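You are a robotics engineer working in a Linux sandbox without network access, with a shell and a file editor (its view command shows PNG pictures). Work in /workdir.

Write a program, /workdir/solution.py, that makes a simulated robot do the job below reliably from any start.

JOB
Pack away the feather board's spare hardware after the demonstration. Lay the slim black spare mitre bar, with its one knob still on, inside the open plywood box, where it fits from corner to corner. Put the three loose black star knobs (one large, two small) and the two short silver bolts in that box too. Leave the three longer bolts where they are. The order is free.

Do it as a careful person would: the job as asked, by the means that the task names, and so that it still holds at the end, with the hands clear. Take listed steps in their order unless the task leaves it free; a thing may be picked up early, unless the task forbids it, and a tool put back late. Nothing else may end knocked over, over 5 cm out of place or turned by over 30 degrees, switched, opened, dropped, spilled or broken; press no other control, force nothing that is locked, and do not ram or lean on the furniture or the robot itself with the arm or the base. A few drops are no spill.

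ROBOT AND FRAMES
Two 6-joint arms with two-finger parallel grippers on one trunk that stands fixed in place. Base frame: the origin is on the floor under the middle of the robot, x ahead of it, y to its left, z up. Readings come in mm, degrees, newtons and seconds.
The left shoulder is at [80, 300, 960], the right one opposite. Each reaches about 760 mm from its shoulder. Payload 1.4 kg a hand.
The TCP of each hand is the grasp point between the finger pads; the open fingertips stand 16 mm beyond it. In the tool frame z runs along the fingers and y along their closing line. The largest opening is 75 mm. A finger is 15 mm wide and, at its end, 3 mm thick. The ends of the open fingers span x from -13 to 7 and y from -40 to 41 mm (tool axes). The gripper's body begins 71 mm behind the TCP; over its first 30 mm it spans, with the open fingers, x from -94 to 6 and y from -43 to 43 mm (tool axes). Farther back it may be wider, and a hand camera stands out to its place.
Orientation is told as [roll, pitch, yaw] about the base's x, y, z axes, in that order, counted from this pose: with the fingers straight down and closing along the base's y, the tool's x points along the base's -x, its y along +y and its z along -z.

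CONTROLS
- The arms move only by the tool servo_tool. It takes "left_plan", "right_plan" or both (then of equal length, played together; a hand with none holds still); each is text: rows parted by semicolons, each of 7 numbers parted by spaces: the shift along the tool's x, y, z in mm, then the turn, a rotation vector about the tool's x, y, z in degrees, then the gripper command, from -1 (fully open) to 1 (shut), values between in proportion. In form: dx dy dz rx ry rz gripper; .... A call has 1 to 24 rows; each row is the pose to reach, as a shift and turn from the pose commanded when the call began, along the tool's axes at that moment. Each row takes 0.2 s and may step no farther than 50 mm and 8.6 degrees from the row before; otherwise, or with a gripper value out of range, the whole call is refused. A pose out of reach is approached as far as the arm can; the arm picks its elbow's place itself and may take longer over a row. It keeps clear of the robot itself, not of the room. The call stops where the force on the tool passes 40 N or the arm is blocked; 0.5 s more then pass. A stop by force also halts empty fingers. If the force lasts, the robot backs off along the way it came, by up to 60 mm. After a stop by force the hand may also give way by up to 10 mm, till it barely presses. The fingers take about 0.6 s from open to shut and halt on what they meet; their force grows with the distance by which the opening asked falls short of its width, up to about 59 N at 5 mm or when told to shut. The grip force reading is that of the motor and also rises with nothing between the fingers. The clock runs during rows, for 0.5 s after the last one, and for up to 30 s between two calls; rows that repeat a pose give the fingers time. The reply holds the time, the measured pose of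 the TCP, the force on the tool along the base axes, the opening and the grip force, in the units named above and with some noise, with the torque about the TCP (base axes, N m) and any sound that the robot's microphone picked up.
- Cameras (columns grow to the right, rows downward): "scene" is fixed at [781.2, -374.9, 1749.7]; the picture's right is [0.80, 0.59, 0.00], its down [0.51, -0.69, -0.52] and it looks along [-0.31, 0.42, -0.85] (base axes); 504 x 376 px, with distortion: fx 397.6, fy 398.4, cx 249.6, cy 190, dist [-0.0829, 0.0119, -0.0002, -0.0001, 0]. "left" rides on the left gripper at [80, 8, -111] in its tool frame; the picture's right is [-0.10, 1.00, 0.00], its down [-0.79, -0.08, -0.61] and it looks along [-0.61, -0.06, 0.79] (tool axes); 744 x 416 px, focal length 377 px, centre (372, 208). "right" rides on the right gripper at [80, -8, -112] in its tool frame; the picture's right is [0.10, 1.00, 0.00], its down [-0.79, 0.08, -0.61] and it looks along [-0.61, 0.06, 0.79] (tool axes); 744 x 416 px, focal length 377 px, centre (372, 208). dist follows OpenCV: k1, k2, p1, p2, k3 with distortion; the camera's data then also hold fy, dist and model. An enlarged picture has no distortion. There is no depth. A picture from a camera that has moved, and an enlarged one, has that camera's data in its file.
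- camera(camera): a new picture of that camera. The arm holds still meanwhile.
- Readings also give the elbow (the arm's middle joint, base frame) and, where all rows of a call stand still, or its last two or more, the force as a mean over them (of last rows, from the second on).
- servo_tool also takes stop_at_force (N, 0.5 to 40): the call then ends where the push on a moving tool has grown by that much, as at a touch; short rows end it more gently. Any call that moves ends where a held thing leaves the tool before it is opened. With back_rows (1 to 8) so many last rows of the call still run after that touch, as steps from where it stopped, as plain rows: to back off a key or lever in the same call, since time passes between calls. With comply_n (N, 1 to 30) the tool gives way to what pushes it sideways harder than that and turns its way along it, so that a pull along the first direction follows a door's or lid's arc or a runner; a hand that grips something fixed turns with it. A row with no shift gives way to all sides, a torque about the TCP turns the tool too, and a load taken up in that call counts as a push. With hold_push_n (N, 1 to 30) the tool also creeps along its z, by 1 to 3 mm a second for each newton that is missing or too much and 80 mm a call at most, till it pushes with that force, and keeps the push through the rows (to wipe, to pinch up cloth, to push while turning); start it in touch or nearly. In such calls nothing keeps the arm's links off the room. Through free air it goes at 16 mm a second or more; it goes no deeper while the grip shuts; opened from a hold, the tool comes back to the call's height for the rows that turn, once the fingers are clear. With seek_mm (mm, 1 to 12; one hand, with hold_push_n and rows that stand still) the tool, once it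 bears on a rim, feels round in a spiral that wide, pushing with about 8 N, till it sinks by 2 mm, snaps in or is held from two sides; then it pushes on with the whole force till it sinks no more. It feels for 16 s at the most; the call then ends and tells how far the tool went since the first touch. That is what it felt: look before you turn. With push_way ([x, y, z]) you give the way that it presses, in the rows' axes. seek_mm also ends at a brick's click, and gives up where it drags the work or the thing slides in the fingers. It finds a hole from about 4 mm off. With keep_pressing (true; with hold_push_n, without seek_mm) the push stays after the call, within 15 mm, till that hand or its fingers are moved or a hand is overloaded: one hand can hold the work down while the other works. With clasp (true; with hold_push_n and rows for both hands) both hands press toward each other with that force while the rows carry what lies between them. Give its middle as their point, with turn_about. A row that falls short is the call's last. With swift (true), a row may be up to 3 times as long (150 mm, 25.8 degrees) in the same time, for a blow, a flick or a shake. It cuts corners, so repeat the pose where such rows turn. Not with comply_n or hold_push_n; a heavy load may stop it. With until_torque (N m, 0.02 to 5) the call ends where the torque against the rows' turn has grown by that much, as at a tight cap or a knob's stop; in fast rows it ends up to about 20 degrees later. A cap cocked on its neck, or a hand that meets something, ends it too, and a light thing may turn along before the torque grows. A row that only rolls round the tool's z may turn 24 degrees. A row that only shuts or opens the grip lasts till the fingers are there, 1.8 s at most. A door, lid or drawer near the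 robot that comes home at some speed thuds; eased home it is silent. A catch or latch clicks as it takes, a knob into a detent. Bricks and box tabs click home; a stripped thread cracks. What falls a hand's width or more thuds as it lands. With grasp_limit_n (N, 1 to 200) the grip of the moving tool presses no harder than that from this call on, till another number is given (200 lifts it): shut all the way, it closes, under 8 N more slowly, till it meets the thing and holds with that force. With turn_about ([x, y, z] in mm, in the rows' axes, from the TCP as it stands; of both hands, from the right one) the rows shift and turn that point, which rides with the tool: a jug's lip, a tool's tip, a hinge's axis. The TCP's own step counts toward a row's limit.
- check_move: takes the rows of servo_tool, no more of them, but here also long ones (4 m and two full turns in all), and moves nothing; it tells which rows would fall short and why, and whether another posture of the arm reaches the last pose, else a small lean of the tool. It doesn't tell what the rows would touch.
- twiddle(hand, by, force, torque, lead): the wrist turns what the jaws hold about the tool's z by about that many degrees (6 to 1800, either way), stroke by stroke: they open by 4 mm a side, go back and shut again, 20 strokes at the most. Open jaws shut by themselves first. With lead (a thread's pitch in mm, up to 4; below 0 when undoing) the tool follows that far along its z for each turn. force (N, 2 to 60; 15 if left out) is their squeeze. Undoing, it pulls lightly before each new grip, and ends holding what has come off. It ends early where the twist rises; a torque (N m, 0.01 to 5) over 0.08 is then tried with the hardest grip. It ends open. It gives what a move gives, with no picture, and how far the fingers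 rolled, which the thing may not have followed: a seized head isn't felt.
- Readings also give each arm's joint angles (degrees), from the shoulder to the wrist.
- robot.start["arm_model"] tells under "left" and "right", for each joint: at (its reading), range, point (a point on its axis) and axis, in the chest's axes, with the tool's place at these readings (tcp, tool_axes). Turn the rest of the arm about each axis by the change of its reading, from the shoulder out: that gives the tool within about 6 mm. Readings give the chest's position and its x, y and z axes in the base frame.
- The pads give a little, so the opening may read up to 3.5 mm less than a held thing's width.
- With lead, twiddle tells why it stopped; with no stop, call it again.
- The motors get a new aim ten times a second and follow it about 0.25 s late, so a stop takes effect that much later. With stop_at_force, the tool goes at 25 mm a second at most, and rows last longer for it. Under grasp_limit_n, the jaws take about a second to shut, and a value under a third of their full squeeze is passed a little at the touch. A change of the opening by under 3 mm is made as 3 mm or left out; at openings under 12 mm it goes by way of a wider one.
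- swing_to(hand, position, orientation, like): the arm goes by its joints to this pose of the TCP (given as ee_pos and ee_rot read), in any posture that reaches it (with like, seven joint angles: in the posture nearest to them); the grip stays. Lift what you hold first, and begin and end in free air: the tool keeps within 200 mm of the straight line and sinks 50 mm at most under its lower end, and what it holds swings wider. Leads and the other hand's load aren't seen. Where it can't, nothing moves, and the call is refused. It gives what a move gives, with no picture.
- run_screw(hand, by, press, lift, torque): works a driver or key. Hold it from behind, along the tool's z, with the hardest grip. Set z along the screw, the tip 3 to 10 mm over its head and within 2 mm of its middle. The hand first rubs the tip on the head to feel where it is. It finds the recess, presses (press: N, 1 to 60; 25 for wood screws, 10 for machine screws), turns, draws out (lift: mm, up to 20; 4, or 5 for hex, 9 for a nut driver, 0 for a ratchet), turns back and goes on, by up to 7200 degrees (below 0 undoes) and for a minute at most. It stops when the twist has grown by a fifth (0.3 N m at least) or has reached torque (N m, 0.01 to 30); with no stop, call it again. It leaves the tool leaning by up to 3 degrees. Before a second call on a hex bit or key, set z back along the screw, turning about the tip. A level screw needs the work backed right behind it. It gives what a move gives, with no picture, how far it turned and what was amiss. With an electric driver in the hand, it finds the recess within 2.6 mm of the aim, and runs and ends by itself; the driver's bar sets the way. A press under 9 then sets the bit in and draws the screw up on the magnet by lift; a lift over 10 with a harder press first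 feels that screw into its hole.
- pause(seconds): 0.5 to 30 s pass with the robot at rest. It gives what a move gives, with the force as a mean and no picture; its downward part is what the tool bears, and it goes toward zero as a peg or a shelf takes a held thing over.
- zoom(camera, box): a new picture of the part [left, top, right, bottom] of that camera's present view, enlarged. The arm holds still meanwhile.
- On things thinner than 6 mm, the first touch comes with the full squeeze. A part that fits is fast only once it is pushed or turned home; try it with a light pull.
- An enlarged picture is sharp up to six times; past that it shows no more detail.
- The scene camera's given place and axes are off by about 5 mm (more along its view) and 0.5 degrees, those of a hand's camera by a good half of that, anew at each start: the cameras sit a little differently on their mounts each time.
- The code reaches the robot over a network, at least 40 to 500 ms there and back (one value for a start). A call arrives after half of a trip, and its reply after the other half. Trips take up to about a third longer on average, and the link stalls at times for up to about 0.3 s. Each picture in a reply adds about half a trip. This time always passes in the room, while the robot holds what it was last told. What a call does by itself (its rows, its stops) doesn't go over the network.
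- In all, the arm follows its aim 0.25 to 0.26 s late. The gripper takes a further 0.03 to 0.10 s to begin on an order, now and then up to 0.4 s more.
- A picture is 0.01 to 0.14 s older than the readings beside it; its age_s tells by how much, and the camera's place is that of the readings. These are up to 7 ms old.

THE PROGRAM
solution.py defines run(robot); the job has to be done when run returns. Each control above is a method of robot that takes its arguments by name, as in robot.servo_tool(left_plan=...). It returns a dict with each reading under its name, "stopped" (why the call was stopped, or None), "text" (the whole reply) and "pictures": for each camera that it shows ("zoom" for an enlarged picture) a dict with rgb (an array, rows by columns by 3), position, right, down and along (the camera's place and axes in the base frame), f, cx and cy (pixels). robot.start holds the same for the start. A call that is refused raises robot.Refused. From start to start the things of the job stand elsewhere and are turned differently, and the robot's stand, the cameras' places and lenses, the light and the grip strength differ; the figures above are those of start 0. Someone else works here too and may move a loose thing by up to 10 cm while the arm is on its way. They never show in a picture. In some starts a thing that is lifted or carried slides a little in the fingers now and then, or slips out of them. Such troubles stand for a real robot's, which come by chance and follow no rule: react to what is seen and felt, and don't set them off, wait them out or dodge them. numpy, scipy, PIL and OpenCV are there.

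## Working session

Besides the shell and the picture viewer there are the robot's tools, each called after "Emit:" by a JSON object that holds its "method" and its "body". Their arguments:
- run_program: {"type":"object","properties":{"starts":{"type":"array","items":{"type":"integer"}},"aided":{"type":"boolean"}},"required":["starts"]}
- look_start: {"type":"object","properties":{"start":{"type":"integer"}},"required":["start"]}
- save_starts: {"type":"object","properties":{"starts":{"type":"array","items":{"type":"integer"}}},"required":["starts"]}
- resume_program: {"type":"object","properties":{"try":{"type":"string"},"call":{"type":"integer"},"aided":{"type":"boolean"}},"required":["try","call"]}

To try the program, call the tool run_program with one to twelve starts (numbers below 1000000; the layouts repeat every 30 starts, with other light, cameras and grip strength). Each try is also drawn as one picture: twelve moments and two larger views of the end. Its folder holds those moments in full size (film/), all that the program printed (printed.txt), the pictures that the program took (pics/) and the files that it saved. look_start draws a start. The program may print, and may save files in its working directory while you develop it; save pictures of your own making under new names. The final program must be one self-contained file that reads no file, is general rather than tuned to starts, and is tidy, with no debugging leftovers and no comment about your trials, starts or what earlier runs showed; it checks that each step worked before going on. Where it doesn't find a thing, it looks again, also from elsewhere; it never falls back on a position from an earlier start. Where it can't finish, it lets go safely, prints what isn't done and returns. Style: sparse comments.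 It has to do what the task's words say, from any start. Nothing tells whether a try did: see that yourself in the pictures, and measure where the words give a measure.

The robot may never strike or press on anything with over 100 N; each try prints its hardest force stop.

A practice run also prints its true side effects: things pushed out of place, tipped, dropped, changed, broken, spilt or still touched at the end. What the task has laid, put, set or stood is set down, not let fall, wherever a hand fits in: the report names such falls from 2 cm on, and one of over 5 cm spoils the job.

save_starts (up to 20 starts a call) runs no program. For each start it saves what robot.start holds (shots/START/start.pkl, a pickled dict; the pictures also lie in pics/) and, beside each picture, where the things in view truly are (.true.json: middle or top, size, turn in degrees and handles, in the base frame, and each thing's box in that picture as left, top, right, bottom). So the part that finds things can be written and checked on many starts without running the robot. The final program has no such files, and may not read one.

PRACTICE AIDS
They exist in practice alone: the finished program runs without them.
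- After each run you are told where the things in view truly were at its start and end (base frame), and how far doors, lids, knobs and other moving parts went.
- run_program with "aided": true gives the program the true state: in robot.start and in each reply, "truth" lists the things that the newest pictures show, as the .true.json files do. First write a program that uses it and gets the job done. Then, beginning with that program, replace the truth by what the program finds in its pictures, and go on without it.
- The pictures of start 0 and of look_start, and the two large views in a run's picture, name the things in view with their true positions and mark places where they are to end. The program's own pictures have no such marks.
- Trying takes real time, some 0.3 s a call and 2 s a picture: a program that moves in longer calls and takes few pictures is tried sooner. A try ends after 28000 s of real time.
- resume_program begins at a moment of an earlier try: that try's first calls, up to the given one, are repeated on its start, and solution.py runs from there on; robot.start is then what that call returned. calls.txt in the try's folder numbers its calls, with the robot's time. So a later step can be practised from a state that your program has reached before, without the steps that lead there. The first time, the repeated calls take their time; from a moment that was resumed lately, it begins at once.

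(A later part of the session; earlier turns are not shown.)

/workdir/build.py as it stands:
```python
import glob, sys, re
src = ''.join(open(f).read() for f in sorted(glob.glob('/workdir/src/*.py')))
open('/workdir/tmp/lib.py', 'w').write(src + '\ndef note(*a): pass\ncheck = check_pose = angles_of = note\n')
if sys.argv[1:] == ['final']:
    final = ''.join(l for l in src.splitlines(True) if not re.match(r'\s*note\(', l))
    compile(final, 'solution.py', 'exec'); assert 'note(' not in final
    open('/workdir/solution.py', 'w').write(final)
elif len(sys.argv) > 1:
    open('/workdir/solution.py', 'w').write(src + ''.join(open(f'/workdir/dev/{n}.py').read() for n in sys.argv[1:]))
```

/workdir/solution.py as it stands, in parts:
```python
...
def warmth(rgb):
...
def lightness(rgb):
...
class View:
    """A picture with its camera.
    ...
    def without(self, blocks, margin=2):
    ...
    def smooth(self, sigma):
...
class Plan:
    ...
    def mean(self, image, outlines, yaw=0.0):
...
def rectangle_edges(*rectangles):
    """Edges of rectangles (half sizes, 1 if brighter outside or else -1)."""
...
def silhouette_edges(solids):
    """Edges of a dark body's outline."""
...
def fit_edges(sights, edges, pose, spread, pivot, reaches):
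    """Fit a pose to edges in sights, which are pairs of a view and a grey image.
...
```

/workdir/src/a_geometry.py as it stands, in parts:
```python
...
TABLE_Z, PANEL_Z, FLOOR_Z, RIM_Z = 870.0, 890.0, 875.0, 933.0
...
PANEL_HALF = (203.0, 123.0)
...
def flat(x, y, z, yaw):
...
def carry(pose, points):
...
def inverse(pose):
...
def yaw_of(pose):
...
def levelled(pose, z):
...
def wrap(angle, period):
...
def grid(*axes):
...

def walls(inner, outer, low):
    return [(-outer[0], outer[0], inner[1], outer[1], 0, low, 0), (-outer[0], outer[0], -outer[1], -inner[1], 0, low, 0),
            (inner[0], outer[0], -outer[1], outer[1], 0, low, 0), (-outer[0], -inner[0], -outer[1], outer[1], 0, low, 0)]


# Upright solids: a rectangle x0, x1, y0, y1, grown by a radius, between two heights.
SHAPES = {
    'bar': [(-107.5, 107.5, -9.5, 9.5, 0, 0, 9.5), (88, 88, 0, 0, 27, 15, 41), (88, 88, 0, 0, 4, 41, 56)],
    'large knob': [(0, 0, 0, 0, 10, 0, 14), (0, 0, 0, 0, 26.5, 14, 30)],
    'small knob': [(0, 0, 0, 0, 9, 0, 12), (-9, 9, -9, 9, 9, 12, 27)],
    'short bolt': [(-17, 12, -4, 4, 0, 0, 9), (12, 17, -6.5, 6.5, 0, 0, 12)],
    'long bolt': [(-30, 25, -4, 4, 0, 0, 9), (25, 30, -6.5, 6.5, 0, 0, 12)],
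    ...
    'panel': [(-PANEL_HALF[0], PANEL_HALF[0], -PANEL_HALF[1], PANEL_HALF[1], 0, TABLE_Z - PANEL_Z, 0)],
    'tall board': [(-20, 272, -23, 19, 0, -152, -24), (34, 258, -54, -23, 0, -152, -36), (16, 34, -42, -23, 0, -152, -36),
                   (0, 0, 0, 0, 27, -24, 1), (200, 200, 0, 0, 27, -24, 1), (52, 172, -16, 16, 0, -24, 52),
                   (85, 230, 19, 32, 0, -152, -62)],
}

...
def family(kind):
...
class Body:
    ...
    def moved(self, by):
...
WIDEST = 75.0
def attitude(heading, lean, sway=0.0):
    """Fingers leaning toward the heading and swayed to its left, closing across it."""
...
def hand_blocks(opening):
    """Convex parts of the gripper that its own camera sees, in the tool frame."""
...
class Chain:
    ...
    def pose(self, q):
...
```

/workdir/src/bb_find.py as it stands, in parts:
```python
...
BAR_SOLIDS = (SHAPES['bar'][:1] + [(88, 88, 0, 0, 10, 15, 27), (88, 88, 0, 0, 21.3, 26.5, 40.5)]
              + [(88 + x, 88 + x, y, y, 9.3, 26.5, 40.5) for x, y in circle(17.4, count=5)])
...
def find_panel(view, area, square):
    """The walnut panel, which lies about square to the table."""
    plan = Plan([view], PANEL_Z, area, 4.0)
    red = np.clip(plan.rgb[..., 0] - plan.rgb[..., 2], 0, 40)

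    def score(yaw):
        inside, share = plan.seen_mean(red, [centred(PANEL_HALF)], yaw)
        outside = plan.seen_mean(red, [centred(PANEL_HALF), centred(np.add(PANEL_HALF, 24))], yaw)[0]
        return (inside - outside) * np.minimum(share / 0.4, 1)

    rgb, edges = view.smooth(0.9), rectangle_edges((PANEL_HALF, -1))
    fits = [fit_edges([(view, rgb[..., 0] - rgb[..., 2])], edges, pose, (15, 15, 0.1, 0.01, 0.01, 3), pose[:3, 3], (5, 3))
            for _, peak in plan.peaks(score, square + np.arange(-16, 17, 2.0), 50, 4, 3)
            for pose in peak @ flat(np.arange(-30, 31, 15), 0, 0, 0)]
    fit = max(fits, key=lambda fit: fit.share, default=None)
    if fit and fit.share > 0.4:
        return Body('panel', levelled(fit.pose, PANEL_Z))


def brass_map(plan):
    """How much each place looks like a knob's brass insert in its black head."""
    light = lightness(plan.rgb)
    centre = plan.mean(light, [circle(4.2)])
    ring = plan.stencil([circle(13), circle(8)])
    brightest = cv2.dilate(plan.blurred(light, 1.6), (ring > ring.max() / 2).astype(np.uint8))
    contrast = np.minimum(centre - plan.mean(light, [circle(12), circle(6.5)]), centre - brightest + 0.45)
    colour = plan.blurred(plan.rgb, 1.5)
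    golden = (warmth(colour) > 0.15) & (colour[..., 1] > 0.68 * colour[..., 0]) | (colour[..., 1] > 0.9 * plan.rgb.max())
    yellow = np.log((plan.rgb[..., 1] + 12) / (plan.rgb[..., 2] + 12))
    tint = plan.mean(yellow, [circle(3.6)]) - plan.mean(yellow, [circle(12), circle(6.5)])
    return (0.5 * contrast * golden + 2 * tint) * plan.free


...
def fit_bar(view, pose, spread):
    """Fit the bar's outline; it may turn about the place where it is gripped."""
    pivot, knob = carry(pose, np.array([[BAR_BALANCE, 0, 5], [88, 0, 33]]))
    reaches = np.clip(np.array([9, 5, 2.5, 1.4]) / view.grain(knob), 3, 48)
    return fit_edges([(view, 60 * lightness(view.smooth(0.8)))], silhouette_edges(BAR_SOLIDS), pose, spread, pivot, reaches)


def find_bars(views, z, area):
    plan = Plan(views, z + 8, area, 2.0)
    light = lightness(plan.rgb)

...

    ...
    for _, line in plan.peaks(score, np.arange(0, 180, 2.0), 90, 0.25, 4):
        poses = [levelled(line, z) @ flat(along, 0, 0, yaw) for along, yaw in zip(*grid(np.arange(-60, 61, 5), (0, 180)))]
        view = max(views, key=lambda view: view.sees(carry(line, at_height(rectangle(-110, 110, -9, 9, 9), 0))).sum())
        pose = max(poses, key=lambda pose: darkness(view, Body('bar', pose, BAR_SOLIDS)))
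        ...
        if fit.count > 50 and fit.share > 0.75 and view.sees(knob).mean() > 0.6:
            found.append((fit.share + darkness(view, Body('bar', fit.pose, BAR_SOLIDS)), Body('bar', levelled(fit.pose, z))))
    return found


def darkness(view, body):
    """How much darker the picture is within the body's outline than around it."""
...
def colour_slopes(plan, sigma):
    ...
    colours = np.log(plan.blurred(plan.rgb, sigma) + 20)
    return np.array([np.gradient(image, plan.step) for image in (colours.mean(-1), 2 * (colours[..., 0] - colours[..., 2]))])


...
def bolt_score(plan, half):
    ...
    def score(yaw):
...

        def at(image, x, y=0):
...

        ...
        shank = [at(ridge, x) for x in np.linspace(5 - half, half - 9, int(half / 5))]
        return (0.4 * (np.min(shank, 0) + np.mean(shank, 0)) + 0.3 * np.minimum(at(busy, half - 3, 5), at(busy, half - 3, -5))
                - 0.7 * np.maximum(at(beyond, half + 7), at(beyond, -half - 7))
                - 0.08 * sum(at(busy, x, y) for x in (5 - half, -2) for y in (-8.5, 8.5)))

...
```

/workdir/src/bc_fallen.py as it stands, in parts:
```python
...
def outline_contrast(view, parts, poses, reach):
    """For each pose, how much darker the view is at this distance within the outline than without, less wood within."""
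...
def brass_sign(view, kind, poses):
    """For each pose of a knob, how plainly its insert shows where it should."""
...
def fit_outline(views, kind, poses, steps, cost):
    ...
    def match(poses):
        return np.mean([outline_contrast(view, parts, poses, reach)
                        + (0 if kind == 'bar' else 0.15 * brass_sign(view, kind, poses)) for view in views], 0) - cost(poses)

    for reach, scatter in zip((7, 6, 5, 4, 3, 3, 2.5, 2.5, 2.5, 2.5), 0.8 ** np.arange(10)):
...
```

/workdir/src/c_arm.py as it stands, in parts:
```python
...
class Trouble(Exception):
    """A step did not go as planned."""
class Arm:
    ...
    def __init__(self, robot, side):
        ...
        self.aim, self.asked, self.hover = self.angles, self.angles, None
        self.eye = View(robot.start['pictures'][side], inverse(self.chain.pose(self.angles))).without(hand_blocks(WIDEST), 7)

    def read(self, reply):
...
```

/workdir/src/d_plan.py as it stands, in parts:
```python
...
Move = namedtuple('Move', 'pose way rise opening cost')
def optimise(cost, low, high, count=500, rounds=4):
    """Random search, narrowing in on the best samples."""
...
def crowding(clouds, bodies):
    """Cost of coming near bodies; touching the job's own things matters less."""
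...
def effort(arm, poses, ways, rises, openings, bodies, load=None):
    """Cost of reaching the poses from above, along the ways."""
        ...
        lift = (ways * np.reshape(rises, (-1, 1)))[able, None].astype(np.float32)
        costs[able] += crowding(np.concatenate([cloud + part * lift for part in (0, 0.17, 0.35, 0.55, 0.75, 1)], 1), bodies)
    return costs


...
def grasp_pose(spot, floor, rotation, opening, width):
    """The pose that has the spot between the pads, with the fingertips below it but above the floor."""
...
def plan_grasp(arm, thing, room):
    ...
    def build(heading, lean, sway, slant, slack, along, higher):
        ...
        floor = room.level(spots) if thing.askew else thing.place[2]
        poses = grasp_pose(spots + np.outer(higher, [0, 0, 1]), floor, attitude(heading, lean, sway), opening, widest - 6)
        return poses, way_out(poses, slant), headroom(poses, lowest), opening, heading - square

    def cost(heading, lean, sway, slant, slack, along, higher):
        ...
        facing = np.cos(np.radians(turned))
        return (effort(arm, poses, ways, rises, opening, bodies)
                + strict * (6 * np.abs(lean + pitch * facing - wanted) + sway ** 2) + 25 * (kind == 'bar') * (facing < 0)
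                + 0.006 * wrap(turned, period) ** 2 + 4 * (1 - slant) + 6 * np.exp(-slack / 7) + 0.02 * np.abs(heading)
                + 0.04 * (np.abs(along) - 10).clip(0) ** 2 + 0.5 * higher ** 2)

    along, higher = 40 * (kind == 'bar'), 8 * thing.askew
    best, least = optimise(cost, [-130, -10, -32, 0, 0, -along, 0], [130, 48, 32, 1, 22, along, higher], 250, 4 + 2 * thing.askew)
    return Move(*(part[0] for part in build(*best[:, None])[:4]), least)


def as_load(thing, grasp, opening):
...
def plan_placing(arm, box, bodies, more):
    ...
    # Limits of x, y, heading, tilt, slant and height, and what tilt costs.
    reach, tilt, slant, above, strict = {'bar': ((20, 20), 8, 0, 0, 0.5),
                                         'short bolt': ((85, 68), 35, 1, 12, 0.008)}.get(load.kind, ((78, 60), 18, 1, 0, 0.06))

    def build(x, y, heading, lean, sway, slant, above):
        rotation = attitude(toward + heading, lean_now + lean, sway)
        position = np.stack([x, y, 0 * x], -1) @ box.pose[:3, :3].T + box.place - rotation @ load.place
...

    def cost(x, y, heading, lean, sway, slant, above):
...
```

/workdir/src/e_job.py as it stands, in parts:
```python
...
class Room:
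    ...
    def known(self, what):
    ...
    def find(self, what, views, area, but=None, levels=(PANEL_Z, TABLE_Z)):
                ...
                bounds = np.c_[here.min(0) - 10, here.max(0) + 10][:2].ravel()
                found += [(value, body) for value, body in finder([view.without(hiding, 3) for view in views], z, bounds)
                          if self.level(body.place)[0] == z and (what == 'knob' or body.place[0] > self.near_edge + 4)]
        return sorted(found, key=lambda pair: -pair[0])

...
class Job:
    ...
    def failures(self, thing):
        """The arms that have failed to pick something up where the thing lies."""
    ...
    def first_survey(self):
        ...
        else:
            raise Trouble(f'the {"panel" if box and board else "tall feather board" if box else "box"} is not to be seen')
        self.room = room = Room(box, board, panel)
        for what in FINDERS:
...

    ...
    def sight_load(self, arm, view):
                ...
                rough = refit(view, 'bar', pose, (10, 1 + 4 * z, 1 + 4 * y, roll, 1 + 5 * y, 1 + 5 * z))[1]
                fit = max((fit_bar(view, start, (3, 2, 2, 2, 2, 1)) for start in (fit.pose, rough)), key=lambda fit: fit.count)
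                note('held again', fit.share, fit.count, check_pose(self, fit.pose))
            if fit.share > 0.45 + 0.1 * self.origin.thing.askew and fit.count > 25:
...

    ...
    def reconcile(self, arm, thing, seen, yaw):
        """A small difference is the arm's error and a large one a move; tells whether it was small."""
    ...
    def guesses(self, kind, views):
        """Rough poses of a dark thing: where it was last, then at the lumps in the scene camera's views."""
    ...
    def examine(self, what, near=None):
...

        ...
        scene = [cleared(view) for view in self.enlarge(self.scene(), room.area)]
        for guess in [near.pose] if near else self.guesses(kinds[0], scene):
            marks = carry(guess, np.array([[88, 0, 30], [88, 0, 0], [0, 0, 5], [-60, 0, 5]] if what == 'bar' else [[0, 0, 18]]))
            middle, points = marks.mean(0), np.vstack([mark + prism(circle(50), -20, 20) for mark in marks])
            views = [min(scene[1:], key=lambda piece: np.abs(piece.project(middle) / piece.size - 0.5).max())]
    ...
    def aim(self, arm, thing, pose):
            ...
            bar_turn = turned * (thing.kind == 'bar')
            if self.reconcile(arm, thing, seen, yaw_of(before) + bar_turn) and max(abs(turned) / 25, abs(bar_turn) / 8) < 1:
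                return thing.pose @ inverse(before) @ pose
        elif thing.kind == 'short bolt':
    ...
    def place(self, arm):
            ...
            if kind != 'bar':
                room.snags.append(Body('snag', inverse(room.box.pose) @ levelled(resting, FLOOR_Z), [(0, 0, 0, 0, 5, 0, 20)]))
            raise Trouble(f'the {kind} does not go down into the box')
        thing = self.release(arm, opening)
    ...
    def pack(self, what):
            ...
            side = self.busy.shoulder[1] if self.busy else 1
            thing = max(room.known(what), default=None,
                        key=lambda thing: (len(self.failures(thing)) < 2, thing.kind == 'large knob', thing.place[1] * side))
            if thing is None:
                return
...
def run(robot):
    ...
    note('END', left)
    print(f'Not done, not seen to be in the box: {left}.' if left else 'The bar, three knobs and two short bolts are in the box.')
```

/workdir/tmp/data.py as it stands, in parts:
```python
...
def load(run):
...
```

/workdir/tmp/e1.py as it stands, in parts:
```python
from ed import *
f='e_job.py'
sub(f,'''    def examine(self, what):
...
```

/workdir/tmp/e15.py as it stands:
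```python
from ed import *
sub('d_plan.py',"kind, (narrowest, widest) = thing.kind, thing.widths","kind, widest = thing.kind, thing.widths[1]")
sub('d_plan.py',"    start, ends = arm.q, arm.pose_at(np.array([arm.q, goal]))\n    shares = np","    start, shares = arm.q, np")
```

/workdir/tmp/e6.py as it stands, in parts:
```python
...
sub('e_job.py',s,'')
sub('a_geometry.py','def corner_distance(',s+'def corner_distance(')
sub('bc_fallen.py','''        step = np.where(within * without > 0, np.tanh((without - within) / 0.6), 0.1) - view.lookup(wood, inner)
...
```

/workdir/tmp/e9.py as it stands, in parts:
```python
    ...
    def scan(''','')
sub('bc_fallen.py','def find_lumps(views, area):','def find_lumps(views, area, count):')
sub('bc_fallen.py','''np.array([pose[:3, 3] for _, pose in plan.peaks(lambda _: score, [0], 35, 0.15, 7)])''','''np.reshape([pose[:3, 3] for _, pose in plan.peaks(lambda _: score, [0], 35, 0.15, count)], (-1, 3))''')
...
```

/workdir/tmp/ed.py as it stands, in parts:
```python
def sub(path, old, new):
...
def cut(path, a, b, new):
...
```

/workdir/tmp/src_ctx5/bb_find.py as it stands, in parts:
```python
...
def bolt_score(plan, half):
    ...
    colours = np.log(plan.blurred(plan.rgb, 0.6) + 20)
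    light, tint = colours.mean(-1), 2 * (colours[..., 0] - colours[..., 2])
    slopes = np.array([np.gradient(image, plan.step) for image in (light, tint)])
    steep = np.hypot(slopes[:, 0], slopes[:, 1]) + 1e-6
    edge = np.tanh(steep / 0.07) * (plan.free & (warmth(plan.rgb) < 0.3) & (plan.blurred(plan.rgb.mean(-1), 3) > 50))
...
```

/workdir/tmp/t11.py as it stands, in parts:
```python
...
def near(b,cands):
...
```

```bash
cd /workdir && cp -r src tmp/src_ctx9 && cd tmp && cat > e2.py <<'E'
from ed import *
f='a_geometry.py'
cut(f,'def walls(','# Upright solids','''def walls(inner, outer, low):
    (a, b), (x, y) = inner, outer
    return [(*sides, 0, low, 0) for sides in ((-x, x, b, y), (-x, x, -y, -b), (a, x, -y, y), (-x, -a, -y, y))]


'''.replace('*sides','*bounds').replace('for sides','for bounds'))
cut(f,"    'tall board': [","}\n",'''    'tall board': [(-20, 272, -23, 19, 0, -152, -24), (34, 258, -54, -23, 0, -152, -36),
                   (16, 34, -42, -23, 0, -152, -36), (0, 0, 0, 0, 27, -24, 1), (200, 200, 0, 0, 27, -24, 1),
                   (52, 172, -16, 16, 0, -24, 52), (85, 230, 19, 32, 0, -152, -62)],
''')
f='bb_find.py'
sub(f,'''    rgb, edges = view.smooth(0.9), rectangle_edges((PANEL_HALF, -1))
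    fits = [fit_edges([(view, rgb[..., 0] - rgb[..., 2])], edges, pose, (15, 15, 0.1, 0.01, 0.01, 3), pose[:3, 3], (5, 3))
''','''    rgb = view.smooth(0.9)
    sights, edges = [(view, rgb[..., 0] - rgb[..., 2])], rectangle_edges((PANEL_HALF, -1))
    fits = [fit_edges(sights, edges, pose, (15, 15, 0.1, 0.01, 0.01, 3), pose[:3, 3], (5, 3))
''')
sub(f,'''    golden = (warmth(colour) > 0.15) & (colour[..., 1] > 0.68 * colour[..., 0]) | (colour[..., 1] > 0.9 * plan.rgb.max())
''','''    red, green = colour[..., 0], colour[..., 1]
    golden = (warmth(colour) > 0.15) & (green > 0.68 * red) | (green > 0.9 * plan.rgb.max())
''')
sub(f,'''    return fit_edges([(view, 60 * lightness(view.smooth(0.8)))], silhouette_edges(BAR_SOLIDS), pose, spread, pivot, reaches)
''','''    sights = [(view, 60 * lightness(view.smooth(0.8)))]
    return fit_edges(sights, silhouette_edges(BAR_SOLIDS), pose, spread, pivot, reaches)
''')
sub(f,'''        poses = [levelled(line, z) @ flat(along, 0, 0, yaw) for along, yaw in zip(*grid(np.arange(-60, 61, 5), (0, 180)))]
''','''        along, yaw = grid(np.arange(-60, 61, 5), (0, 180))
        poses = levelled(line, z) @ flat(along, 0, 0, yaw)
''')
sub(f,'''            found.append((fit.share + darkness(view, Body('bar', fit.pose, BAR_SOLIDS)), Body('bar', levelled(fit.pose, z))))
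''','''            value = fit.share + darkness(view, Body('bar', fit.pose, BAR_SOLIDS))
            found.append((value, Body('bar', levelled(fit.pose, z))))
''')
sub(f,'''    return np.array([np.gradient(image, plan.step) for image in (colours.mean(-1), 2 * (colours[..., 0] - colours[..., 2]))])
''','''    light, tint = colours.mean(-1), 2 * (colours[..., 0] - colours[..., 2])
    return np.array([np.gradient(light, plan.step), np.gradient(tint, plan.step)])
''')
sub(f,'''        return (0.4 * (np.min(shank, 0) + np.mean(shank, 0)) + 0.3 * np.minimum(at(busy, half - 3, 5), at(busy, half - 3, -5))
''','''        return (0.4 * (np.min(shank, 0) + np.mean(shank, 0))
                + 0.3 * np.minimum(at(busy, half - 3, 5), at(busy, half - 3, -5))
''')
f='bc_fallen.py'
sub(f,'''        return np.mean([outline_contrast(view, parts, poses, reach)
                        + (0 if kind == 'bar' else 0.15 * brass_sign(view, kind, poses)) for view in views], 0) - cost(poses)
''','''        signs = [outline_contrast(view, parts, poses, reach)
                 + (0 if kind == 'bar' else 0.15 * brass_sign(view, kind, poses)) for view in views]
        return np.mean(signs, 0) - cost(poses)
''')
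f='c_arm.py'
sub(f,'''        self.eye = View(robot.start['pictures'][side], inverse(self.chain.pose(self.angles))).without(hand_blocks(WIDEST), 7)
''','''        to_tool = inverse(self.chain.pose(self.angles))
        self.eye = View(robot.start['pictures'][side], to_tool).without(hand_blocks(WIDEST), 7)
''')
f='d_plan.py'
sub(f,'''        costs[able] += crowding(np.concatenate([cloud + part * lift for part in (0, 0.17, 0.35, 0.55, 0.75, 1)], 1), bodies)
''','''        swept = np.concatenate([cloud + part * lift for part in (0, 0.17, 0.35, 0.55, 0.75, 1)], 1)
        costs[able] += crowding(swept, bodies)
''')
sub(f,'''        poses = grasp_pose(spots + np.outer(higher, [0, 0, 1]), floor, attitude(heading, lean, sway), opening, widest - 6)
''','''        rotation = attitude(heading, lean, sway)
        poses = grasp_pose(spots + np.outer(higher, [0, 0, 1]), floor, rotation, opening, widest - 6)
''')
cut(f,'''        return (effort(arm, poses, ways, rises, opening, bodies)
''','''    return Move(*(part[0]''','''        return (effort(arm, poses, ways, rises, opening, bodies)
                + strict * (6 * np.abs(lean + pitch * facing - wanted) + sway ** 2)
                + 25 * (kind == 'bar') * (facing < 0) + 0.006 * wrap(turned, period) ** 2 + 0.02 * np.abs(heading)
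                + 4 * (1 - slant) + 6 * np.exp(-slack / 7)
                + 0.04 * (np.abs(along) - 10).clip(0) ** 2 + 0.5 * higher ** 2)

    along, higher = 40 * (kind == 'bar'), 8 * thing.askew
    low, high = [-130, -10, -32, 0, 0, -along, 0], [130, 48, 32, 1, 22, along, higher]
    best, least = optimise(cost, low, high, 250, 4 + 2 * thing.askew)
''')
cut(f,'''    reach, tilt, slant, above, strict = {''','''
    def build(x, y, heading''','''    reach, tilt, slant, above, strict = {'bar': ((20, 20), 8, 0, 0, 0.5), 'knob': ((78, 60), 18, 1, 0, 0.06),
                                         'bolt': ((85, 68), 35, 1, 12, 0.008)}[family(load.kind)]
''')
f='e_job.py'
sub(f,'''                found += [(value, body) for value, body in finder([view.without(hiding, 3) for view in views], z, bounds)
''','''                clear = [view.without(hiding, 3) for view in views]
                found += [(value, body) for value, body in finder(clear, z, bounds)
''')
sub(f,'''            raise Trouble(f'the {"panel" if box and board else "tall feather board" if box else "box"} is not to be seen')
''','''            unseen = 'panel' if box and board else 'tall feather board' if box else 'box'
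            raise Trouble(f'the {unseen} is not to be seen')
''')
sub(f,'''                fit = max((fit_bar(view, start, (3, 2, 2, 2, 2, 1)) for start in (fit.pose, rough)), key=lambda fit: fit.count)
''','''                fits = [fit_bar(view, start, (3, 2, 2, 2, 2, 1)) for start in (fit.pose, rough)]
                fit = max(fits, key=lambda fit: fit.count)
''')
sub(f,'''        for guess in [near.pose] if near else self.guesses(kinds[0], scene):
            marks = carry(guess, np.array([[88, 0, 30], [88, 0, 0], [0, 0, 5], [-60, 0, 5]] if what == 'bar' else [[0, 0, 18]]))
''','''        core = np.array([[88, 0, 30], [88, 0, 0], [0, 0, 5], [-60, 0, 5]] if what == 'bar' else [[0, 0, 18]])
        for guess in [near.pose] if near else self.guesses(kinds[0], scene):
            marks = carry(guess, core)
''')
sub(f,'''            if self.reconcile(arm, thing, seen, yaw_of(before) + bar_turn) and max(abs(turned) / 25, abs(bar_turn) / 8) < 1:
''','''            if self.reconcile(arm, thing, seen, yaw_of(before) + bar_turn) and abs(turned) < 25 and abs(bar_turn) < 8:
''')
sub(f,'''                room.snags.append(Body('snag', inverse(room.box.pose) @ levelled(resting, FLOOR_Z), [(0, 0, 0, 0, 5, 0, 20)]))
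''','''                snag = Body('snag', levelled(resting, FLOOR_Z), [(0, 0, 0, 0, 5, 0, 20)])
                room.snags.append(snag.moved(inverse(room.box.pose)))
''')
sub(f,'''            thing = max(room.known(what), default=None,
                        key=lambda thing: (len(self.failures(thing)) < 2, thing.kind == 'large knob', thing.place[1] * side))
''','''            thing = max(room.known(what), default=None, key=lambda thing: (
                len(self.failures(thing)) < 2, thing.kind == 'large knob', thing.place[1] * side))
''')
sub(f,'''    print(f'Not done, not seen to be in the box: {left}.' if left else 'The bar, three knobs and two short bolts are in the box.')
''','''    if left:
        print(f'Not done, not seen to be in the box: {left}.')
    else:
        print('The bar, three knobs and two short bolts are in the box.')
''')
E
python3 e2.py && cd .. && python3 build.py final && python3 tmp/lint.py; awk 'length>120{print FNR": "$0}' solution.py; sed -n 120,128p solution.py; python3 -c "
import sys; sys.path.insert(0,'/workdir'); import solution as s; print(s.SHAPES['box'])"; diff <(cat tmp/src_ctx9/a_geometry.py) src/a_geometry.py | head -30
```

```text
undefined set()
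unused globals []
long lines 0 lines 1964

# ---------------------------------------------------------------- shapes

def walls(inner, outer, low):
    (a, b), (x, y) = inner, outer
    return [(*bounds, 0, low, 0) for bounds in ((-x, x, b, y), (-x, x, -y, -b), (a, x, -y, y), (-x, -a, -y, y))]


# Upright solids: a rectangle x0, x1, y0, y1, grown by a radius, between two heights.
[(-105.0, 105.0, 82.5, 87.5, 0, -63.0, 0), (-105.0, 105.0, -87.5, -82.5, 0, -63.0, 0), (100.0, 105.0, -87.5, 87.5, 0, -63.0, 0), (-105.0, -100.0, -87.5, 87.5, 0, -63.0, 0)]
124,125c124,125
<     return [(-outer[0], outer[0], inner[1], outer[1], 0, low, 0), (-outer[0], outer[0], -outer[1], -inner[1], 0, low, 0),
<             (inner[0], outer[0], -outer[1], outer[1], 0, low, 0), (-outer[0], -inner[0], -outer[1], outer[1], 0, low, 0)]
---
>     (a, b), (x, y) = inner, outer
>     return [(*bounds, 0, low, 0) for bounds in ((-x, x, b, y), (-x, x, -y, -b), (a, x, -y, y), (-x, -a, -y, y))]
137,139c137,139
<     'tall board': [(-20, 272, -23, 19, 0, -152, -24), (34, 258, -54, -23, 0, -152, -36), (16, 34, -42, -23, 0, -152, -36),
<                    (0, 0, 0, 0, 27, -24, 1), (200, 200, 0, 0, 27, -24, 1), (52, 172, -16, 16, 0, -24, 52),
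<                    (85, 230, 19, 32, 0, -152, -62)],
---
>     'tall board': [(-20, 272, -23, 19, 0, -152, -24), (34, 258, -54, -23, 0, -152, -36),
>                    (16, 34, -42, -23, 0, -152, -36), (0, 0, 0, 0, 27, -24, 1), (200, 200, 0, 0, 27, -24, 1),
>                    (52, 172, -16, 16, 0, -24, 52), (85, 230, 19, 32, 0, -152, -62)],
```

```bash
cd /workdir && python3 build.py rec main
```

```text
(no output)
```

Emit:
{"method": "run_program", "body": {"starts": [223], "aided": true}}

```text
start 223: the program ran to its end; ended at 388 s after 254 calls; force stops 0; side effects: none; picture: runs/039_start223/film.png
truly, at the start (base frame, mm): spare mitre bar middle [589.0, 227.0, 918.0], turned 144.0 degrees; plywood box top [547.0, 39.0, 875.0], turned 2.0 degrees; large star knob middle [577.0, 310.0, 905.0], turned 110.0 degrees; plywood box middle [547.0, 39.0, 901.0], turned 2.0 degrees; small four-lobed knob middle [541.0, -231.0, 883.0], turned -161.0 degrees; small four-lobed knob middle [553.0, 408.0, 903.0], turned -122.0 degrees; short hex bolt middle [462.0, 203.0, 894.0], turned 179.0 degrees; short hex bolt middle [452.0, -118.0, 874.0], turned -180.0 degrees; threaded star knob middle [518.0, 278.0, 918.0], turned 144.0 degrees; fence lock lever middle [277.0, 538.0, 772.0], turned to -0.0 degrees (shut 0.0, open 70.0); tall board far knob middle [570.0, -127.0, 1013.0], turned to 0.0 degrees (shut 0.0, open 270.0); walnut panel middle [627.0, 308.0, 880.0], turned 88.0 degrees; tall board comb middle [696.0, -162.0, 939.0], slid to 0.0 (shut 0.0, open 9.0); hex bolt middle [635.0, 283.0, 894.0], turned -94.0 degrees; tall board side knob middle [675.0, -104.0, 930.0], turned to 0.0 degrees (shut 0.0, open 270.0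); tall black feather board middle [697.0, -127.0, 944.0], turned -180.0 degrees
truly, at the end (base frame, mm): spare mitre bar middle [547.0, 32.0, 903.0], turned 143.0 degrees; plywood box top [547.0, 39.0, 875.0], turned 2.0 degrees; large star knob middle [535.0, -9.0, 890.0], turned 45.0 degrees; plywood box middle [547.0, 39.0, 901.0], turned 2.0 degrees; small four-lobed knob middle [564.0, 77.0, 888.0], turned 157.0 degrees; small four-lobed knob middle [621.0, 39.0, 888.0], turned -139.0 degrees; short hex bolt middle [482.0, 10.0, 879.0], turned -104.0 degrees; short hex bolt middle [494.0, 35.0, 880.0], turned 106.0 degrees; fence lock lever middle [277.0, 538.0, 772.0], turned to -0.0 degrees (shut 0.0, open 70.0); walnut panel middle [627.0, 308.0, 880.0], turned 88.0 degrees; threaded star knob middle [476.0, 84.0, 903.0], turned 143.0 degrees; plywood board middle [594.0, 653.0, 879.0], turned 90.0 degrees; hex bolt middle [635.0, 282.0, 895.0], turned -81.0 degrees; tall board far knob middle [570.0, -127.0, 1013.0], turned to 0.0 degrees (shut 0.0, open 270.0)
truly, parts that move: fence lock lever turns from 0 (shut) to 70 (open) degrees: -0 at the start, -0 to -0 on the way, -0 at the end; tall board far knob turns from 0 (shut) to 270 (open) degrees: 0 at the start, 0 to 0 on the way, 0 at the end; tall board comb slides from 0 (shut) to 9 (open) mm: 0 at the start, 0 to 0 on the way, 0 at the end; tall board side knob turns from 0 (shut) to 270 (open) degrees: 0 at the start, 0 to 0 on the way, 0 at the end; hold-down arm turns from 0 (shut) to 60 (open) degrees: -0 at the start, -0 to -0 on the way, -0 at the end; tall board near knob turns from 0 (shut) to 270 (open) degrees: 0 at the start, 0 to 0 on the way, 0 at the end; flat board far knob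 turns from 0 (shut) to 270 (open) degrees: 0 at the start, 0 to 0 on the way, 0 at the end; small board magnet knob turns from 0 (shut) to 180 (open) degrees: -0 at the start, -0 to -0 on the way, -0 at the end
The bar, three knobs and two short bolts are in the box.
```

```bash
cd /workdir/tmp && cat > t75.py <<'E'
import pickle,numpy as np,glob,sys
for d in sorted(sum([glob.glob(f'/workdir/runs/{a}*') for a in sys.argv[1:]],[])):
    L=pickle.load(open(d+'/log.pkl','rb'))
    first={}; out={}
    for i,(n,k,r) in enumerate(L):
        for t in (r.get('truth') or []):
            if t['name']=='hex bolt' and 'centre' in t:
                c=np.array(t['centre']); key=min(first,key=lambda k:np.linalg.norm(first[k][0]-c),default=None)
                if key is None or np.linalg.norm(first[key][0]-c)>7: first[len(first)]=(c,t['yaw'],i); continue
                dd=(round(float(np.linalg.norm(first[key][0]-c)),1),round(float((t['yaw']-first[key][1]+180)%360-180)))
                if (dd[0]>1 or abs(dd[1])>3) and key not in out: out[key]=[i,dd,dd]
                if key in out: out[key][2]=dd
    print(d[-12:],len(first),out)
E
python3 t75.py 038 039
```

```text
038_start210 3 {0: [53, (1.4, 6), (1.4, 6)], 2: [53, (1.4, 5), (1.4, 5)], 1: [53, (1.7, 4), (1.7, 5)]}
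038_start211 3 {}
038_start212 3 {}
038_start213 3 {}
038_start214 3 {0: [33, (1.4, 13), (1.4, 14)], 2: [33, (2.2, 13), (2.2, 14)]}
038_start216 3 {}
038_start217 3 {0: [37, (1.4, 8), (1.4, 8)], 1: [37, (2.2, 8), (2.2, 8)], 2: [37, (1.7, 7), (1.7, 7)]}
038_start218 3 {}
038_start219 3 {0: [35, (1.4, 15), (1.4, 15)], 1: [35, (2.2, 14), (2.2, 14)], 2: [35, (1.7, 12), (1.7, 12)]}
038_start220 3 {0: [258, (1.4, 7), (1.4, 7)], 1: [258, (1.4, 5), (1.4, 5)], 2: [258, (1.7, 4), (1.7, 4)]}
039_start223 3 {0: [37, (1.4, 13), (1.4, 13)], 1: [37, (2.2, 15), (2.2, 15)], 2: [37, (2.4, 15), (2.4, 15)]}
```

```bash
cd /workdir/tmp && ls ../runs | cut -c1-3 | uniq | tr '\n' ' '; cat > t76.py <<'E'
import pickle,numpy as np,glob,sys,os
for d in sorted(glob.glob('/workdir/runs/0[123]*')):
    if not os.path.exists(d+'/log.pkl') or d[14:17]<'014': continue
    try: L=pickle.load(open(d+'/log.pkl','rb'))
    except Exception: continue
    first={}; out={}
    for i,e in enumerate(L):
        if len(e)!=3: break
        for t in (e[2].get('truth') or []):
            if t['name']=='hex bolt' and 'centre' in t:
                c=np.array(t['centre']); key=min(first,key=lambda k:np.linalg.norm(first[k][0]-c),default=None)
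                if key is None or np.linalg.norm(first[key][0]-c)>7: first[len(first)]=(c,t['yaw'],i); continue
                a=round(float((t['yaw']-first[key][1]+180)%360-180))
                if abs(a)>3 and (key not in out or abs(a-out[key][-1][1])>2): out.setdefault(key,[]).append((i,a))
    if out or len(first)!=3: print(d[14:],len(first),list(out.values()),flush=True)
E
python3 t76.py; python3 - <<'E'
import pickle
L=pickle.load(open('/workdir/runs/039_start223/log.pkl','rb'))
for i in (3,8,20,33,37,60):
    for j in range(i,i+12):
        T=[t for t in L[j][2].get('truth') or [] if t['name']=='hex bolt']
        if T: print(j,{k:v for k,v in T[0].items() if k not in('boxes',)}); break
E
```

```text
002 004 005 006 007 008 009 010 011 012 013 014 015 016 017 018 019 020 021 022 023 024 025 026 027 028 029 030 031 032 033 034 035 036 037 038 039 016_start13 3 [[(280, 7)], [(280, 6)], [(280, 5)]]
017_start29 3 [[(33, 12)], [(33, 12)]]
018_start12 3 [[(35, 11)]]
018_start29 3 [[(31, 11)]]
018_start5 3 [[(40, 9)], [(40, 9)], [(40, 9)]]
019_start33 3 [[(140, 10)], [(140, 10)], [(140, 9)]]
019_start34 3 [[(791, 7)], [(791, 6)], [(791, 5)]]
019_start37 3 [[(565, 7)], [(565, 5)], [(565, 5)]]
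020_start63 3 [[(531, 10)], [(531, 10)], [(531, 9)]]
028_start63 3 [[(234, 9), (443, 5)], [(234, 10), (443, 5)], [(234, 13), (419, 10), (443, 6)]]
029_start63 3 [[(247, 11)], [(247, 11)]]
031_start31 3 [[(38, 8)], [(38, 8)], [(38, 8)]]
032_start31 3 [[(43, 4)], [(43, 4)], [(43, 4)]]
032_start34 3 [[(35, 7)], [(35, 6)], [(35, 6)]]
034_start42 3 [[(33, 13)], [(33, 12)]]
034_start46 3 [[(38, 5)], [(38, 4)], [(38, 4)]]
038_start210 3 [[(53, 6)], [(53, 5)], [(53, 4)]]
038_start214 3 [[(33, 13)], [(33, 13)]]
038_start217 3 [[(37, 8)], [(37, 8)], [(37, 7)]]
038_start219 3 [[(35, 15)], [(35, 14)], [(35, 12)]]
038_start220 3 [[(258, 7)], [(258, 5)], [(258, 4)]]
039_start223 3 [[(37, 13)], [(37, 15)], [(37, 15)]]
4 {'name': 'hex bolt', 'centre': [635.0, 283.0, 894.0], 'size': [13.0, 11.0, 55.0], 'yaw': -94.0, 'tilt': 93, 'foot_top_z': [885.0, 904.0]}
8 {'name': 'hex bolt', 'centre': [635.0, 283.0, 894.0], 'size': [13.0, 11.0, 55.0], 'yaw': -94.0, 'tilt': 93, 'foot_top_z': [885.0, 904.0]}
20 {'name': 'hex bolt', 'centre': [635.0, 283.0, 894.0], 'size': [13.0, 11.0, 55.0], 'yaw': -94.0, 'tilt': 93, 'foot_top_z': [885.0, 904.0]}
33 {'name': 'hex bolt', 'centre': [635.0, 283.0, 894.0], 'size': [13.0, 11.0, 55.0], 'yaw': -94.0, 'tilt': 93, 'foot_top_z': [885.0, 904.0]}
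37 {'name': 'hex bolt', 'centre': [635.0, 282.0, 895.0], 'size': [13.0, 11.0, 55.0], 'yaw': -81.0, 'tilt': 94, 'foot_top_z': [886.0, 904.0]}
60 {'name': 'hex bolt', 'centre': [635.0, 282.0, 895.0], 'size': [13.0, 11.0, 55.0], 'yaw': -81.0, 'tilt': 94, 'foot_top_z': [886.0, 904.0]}
```

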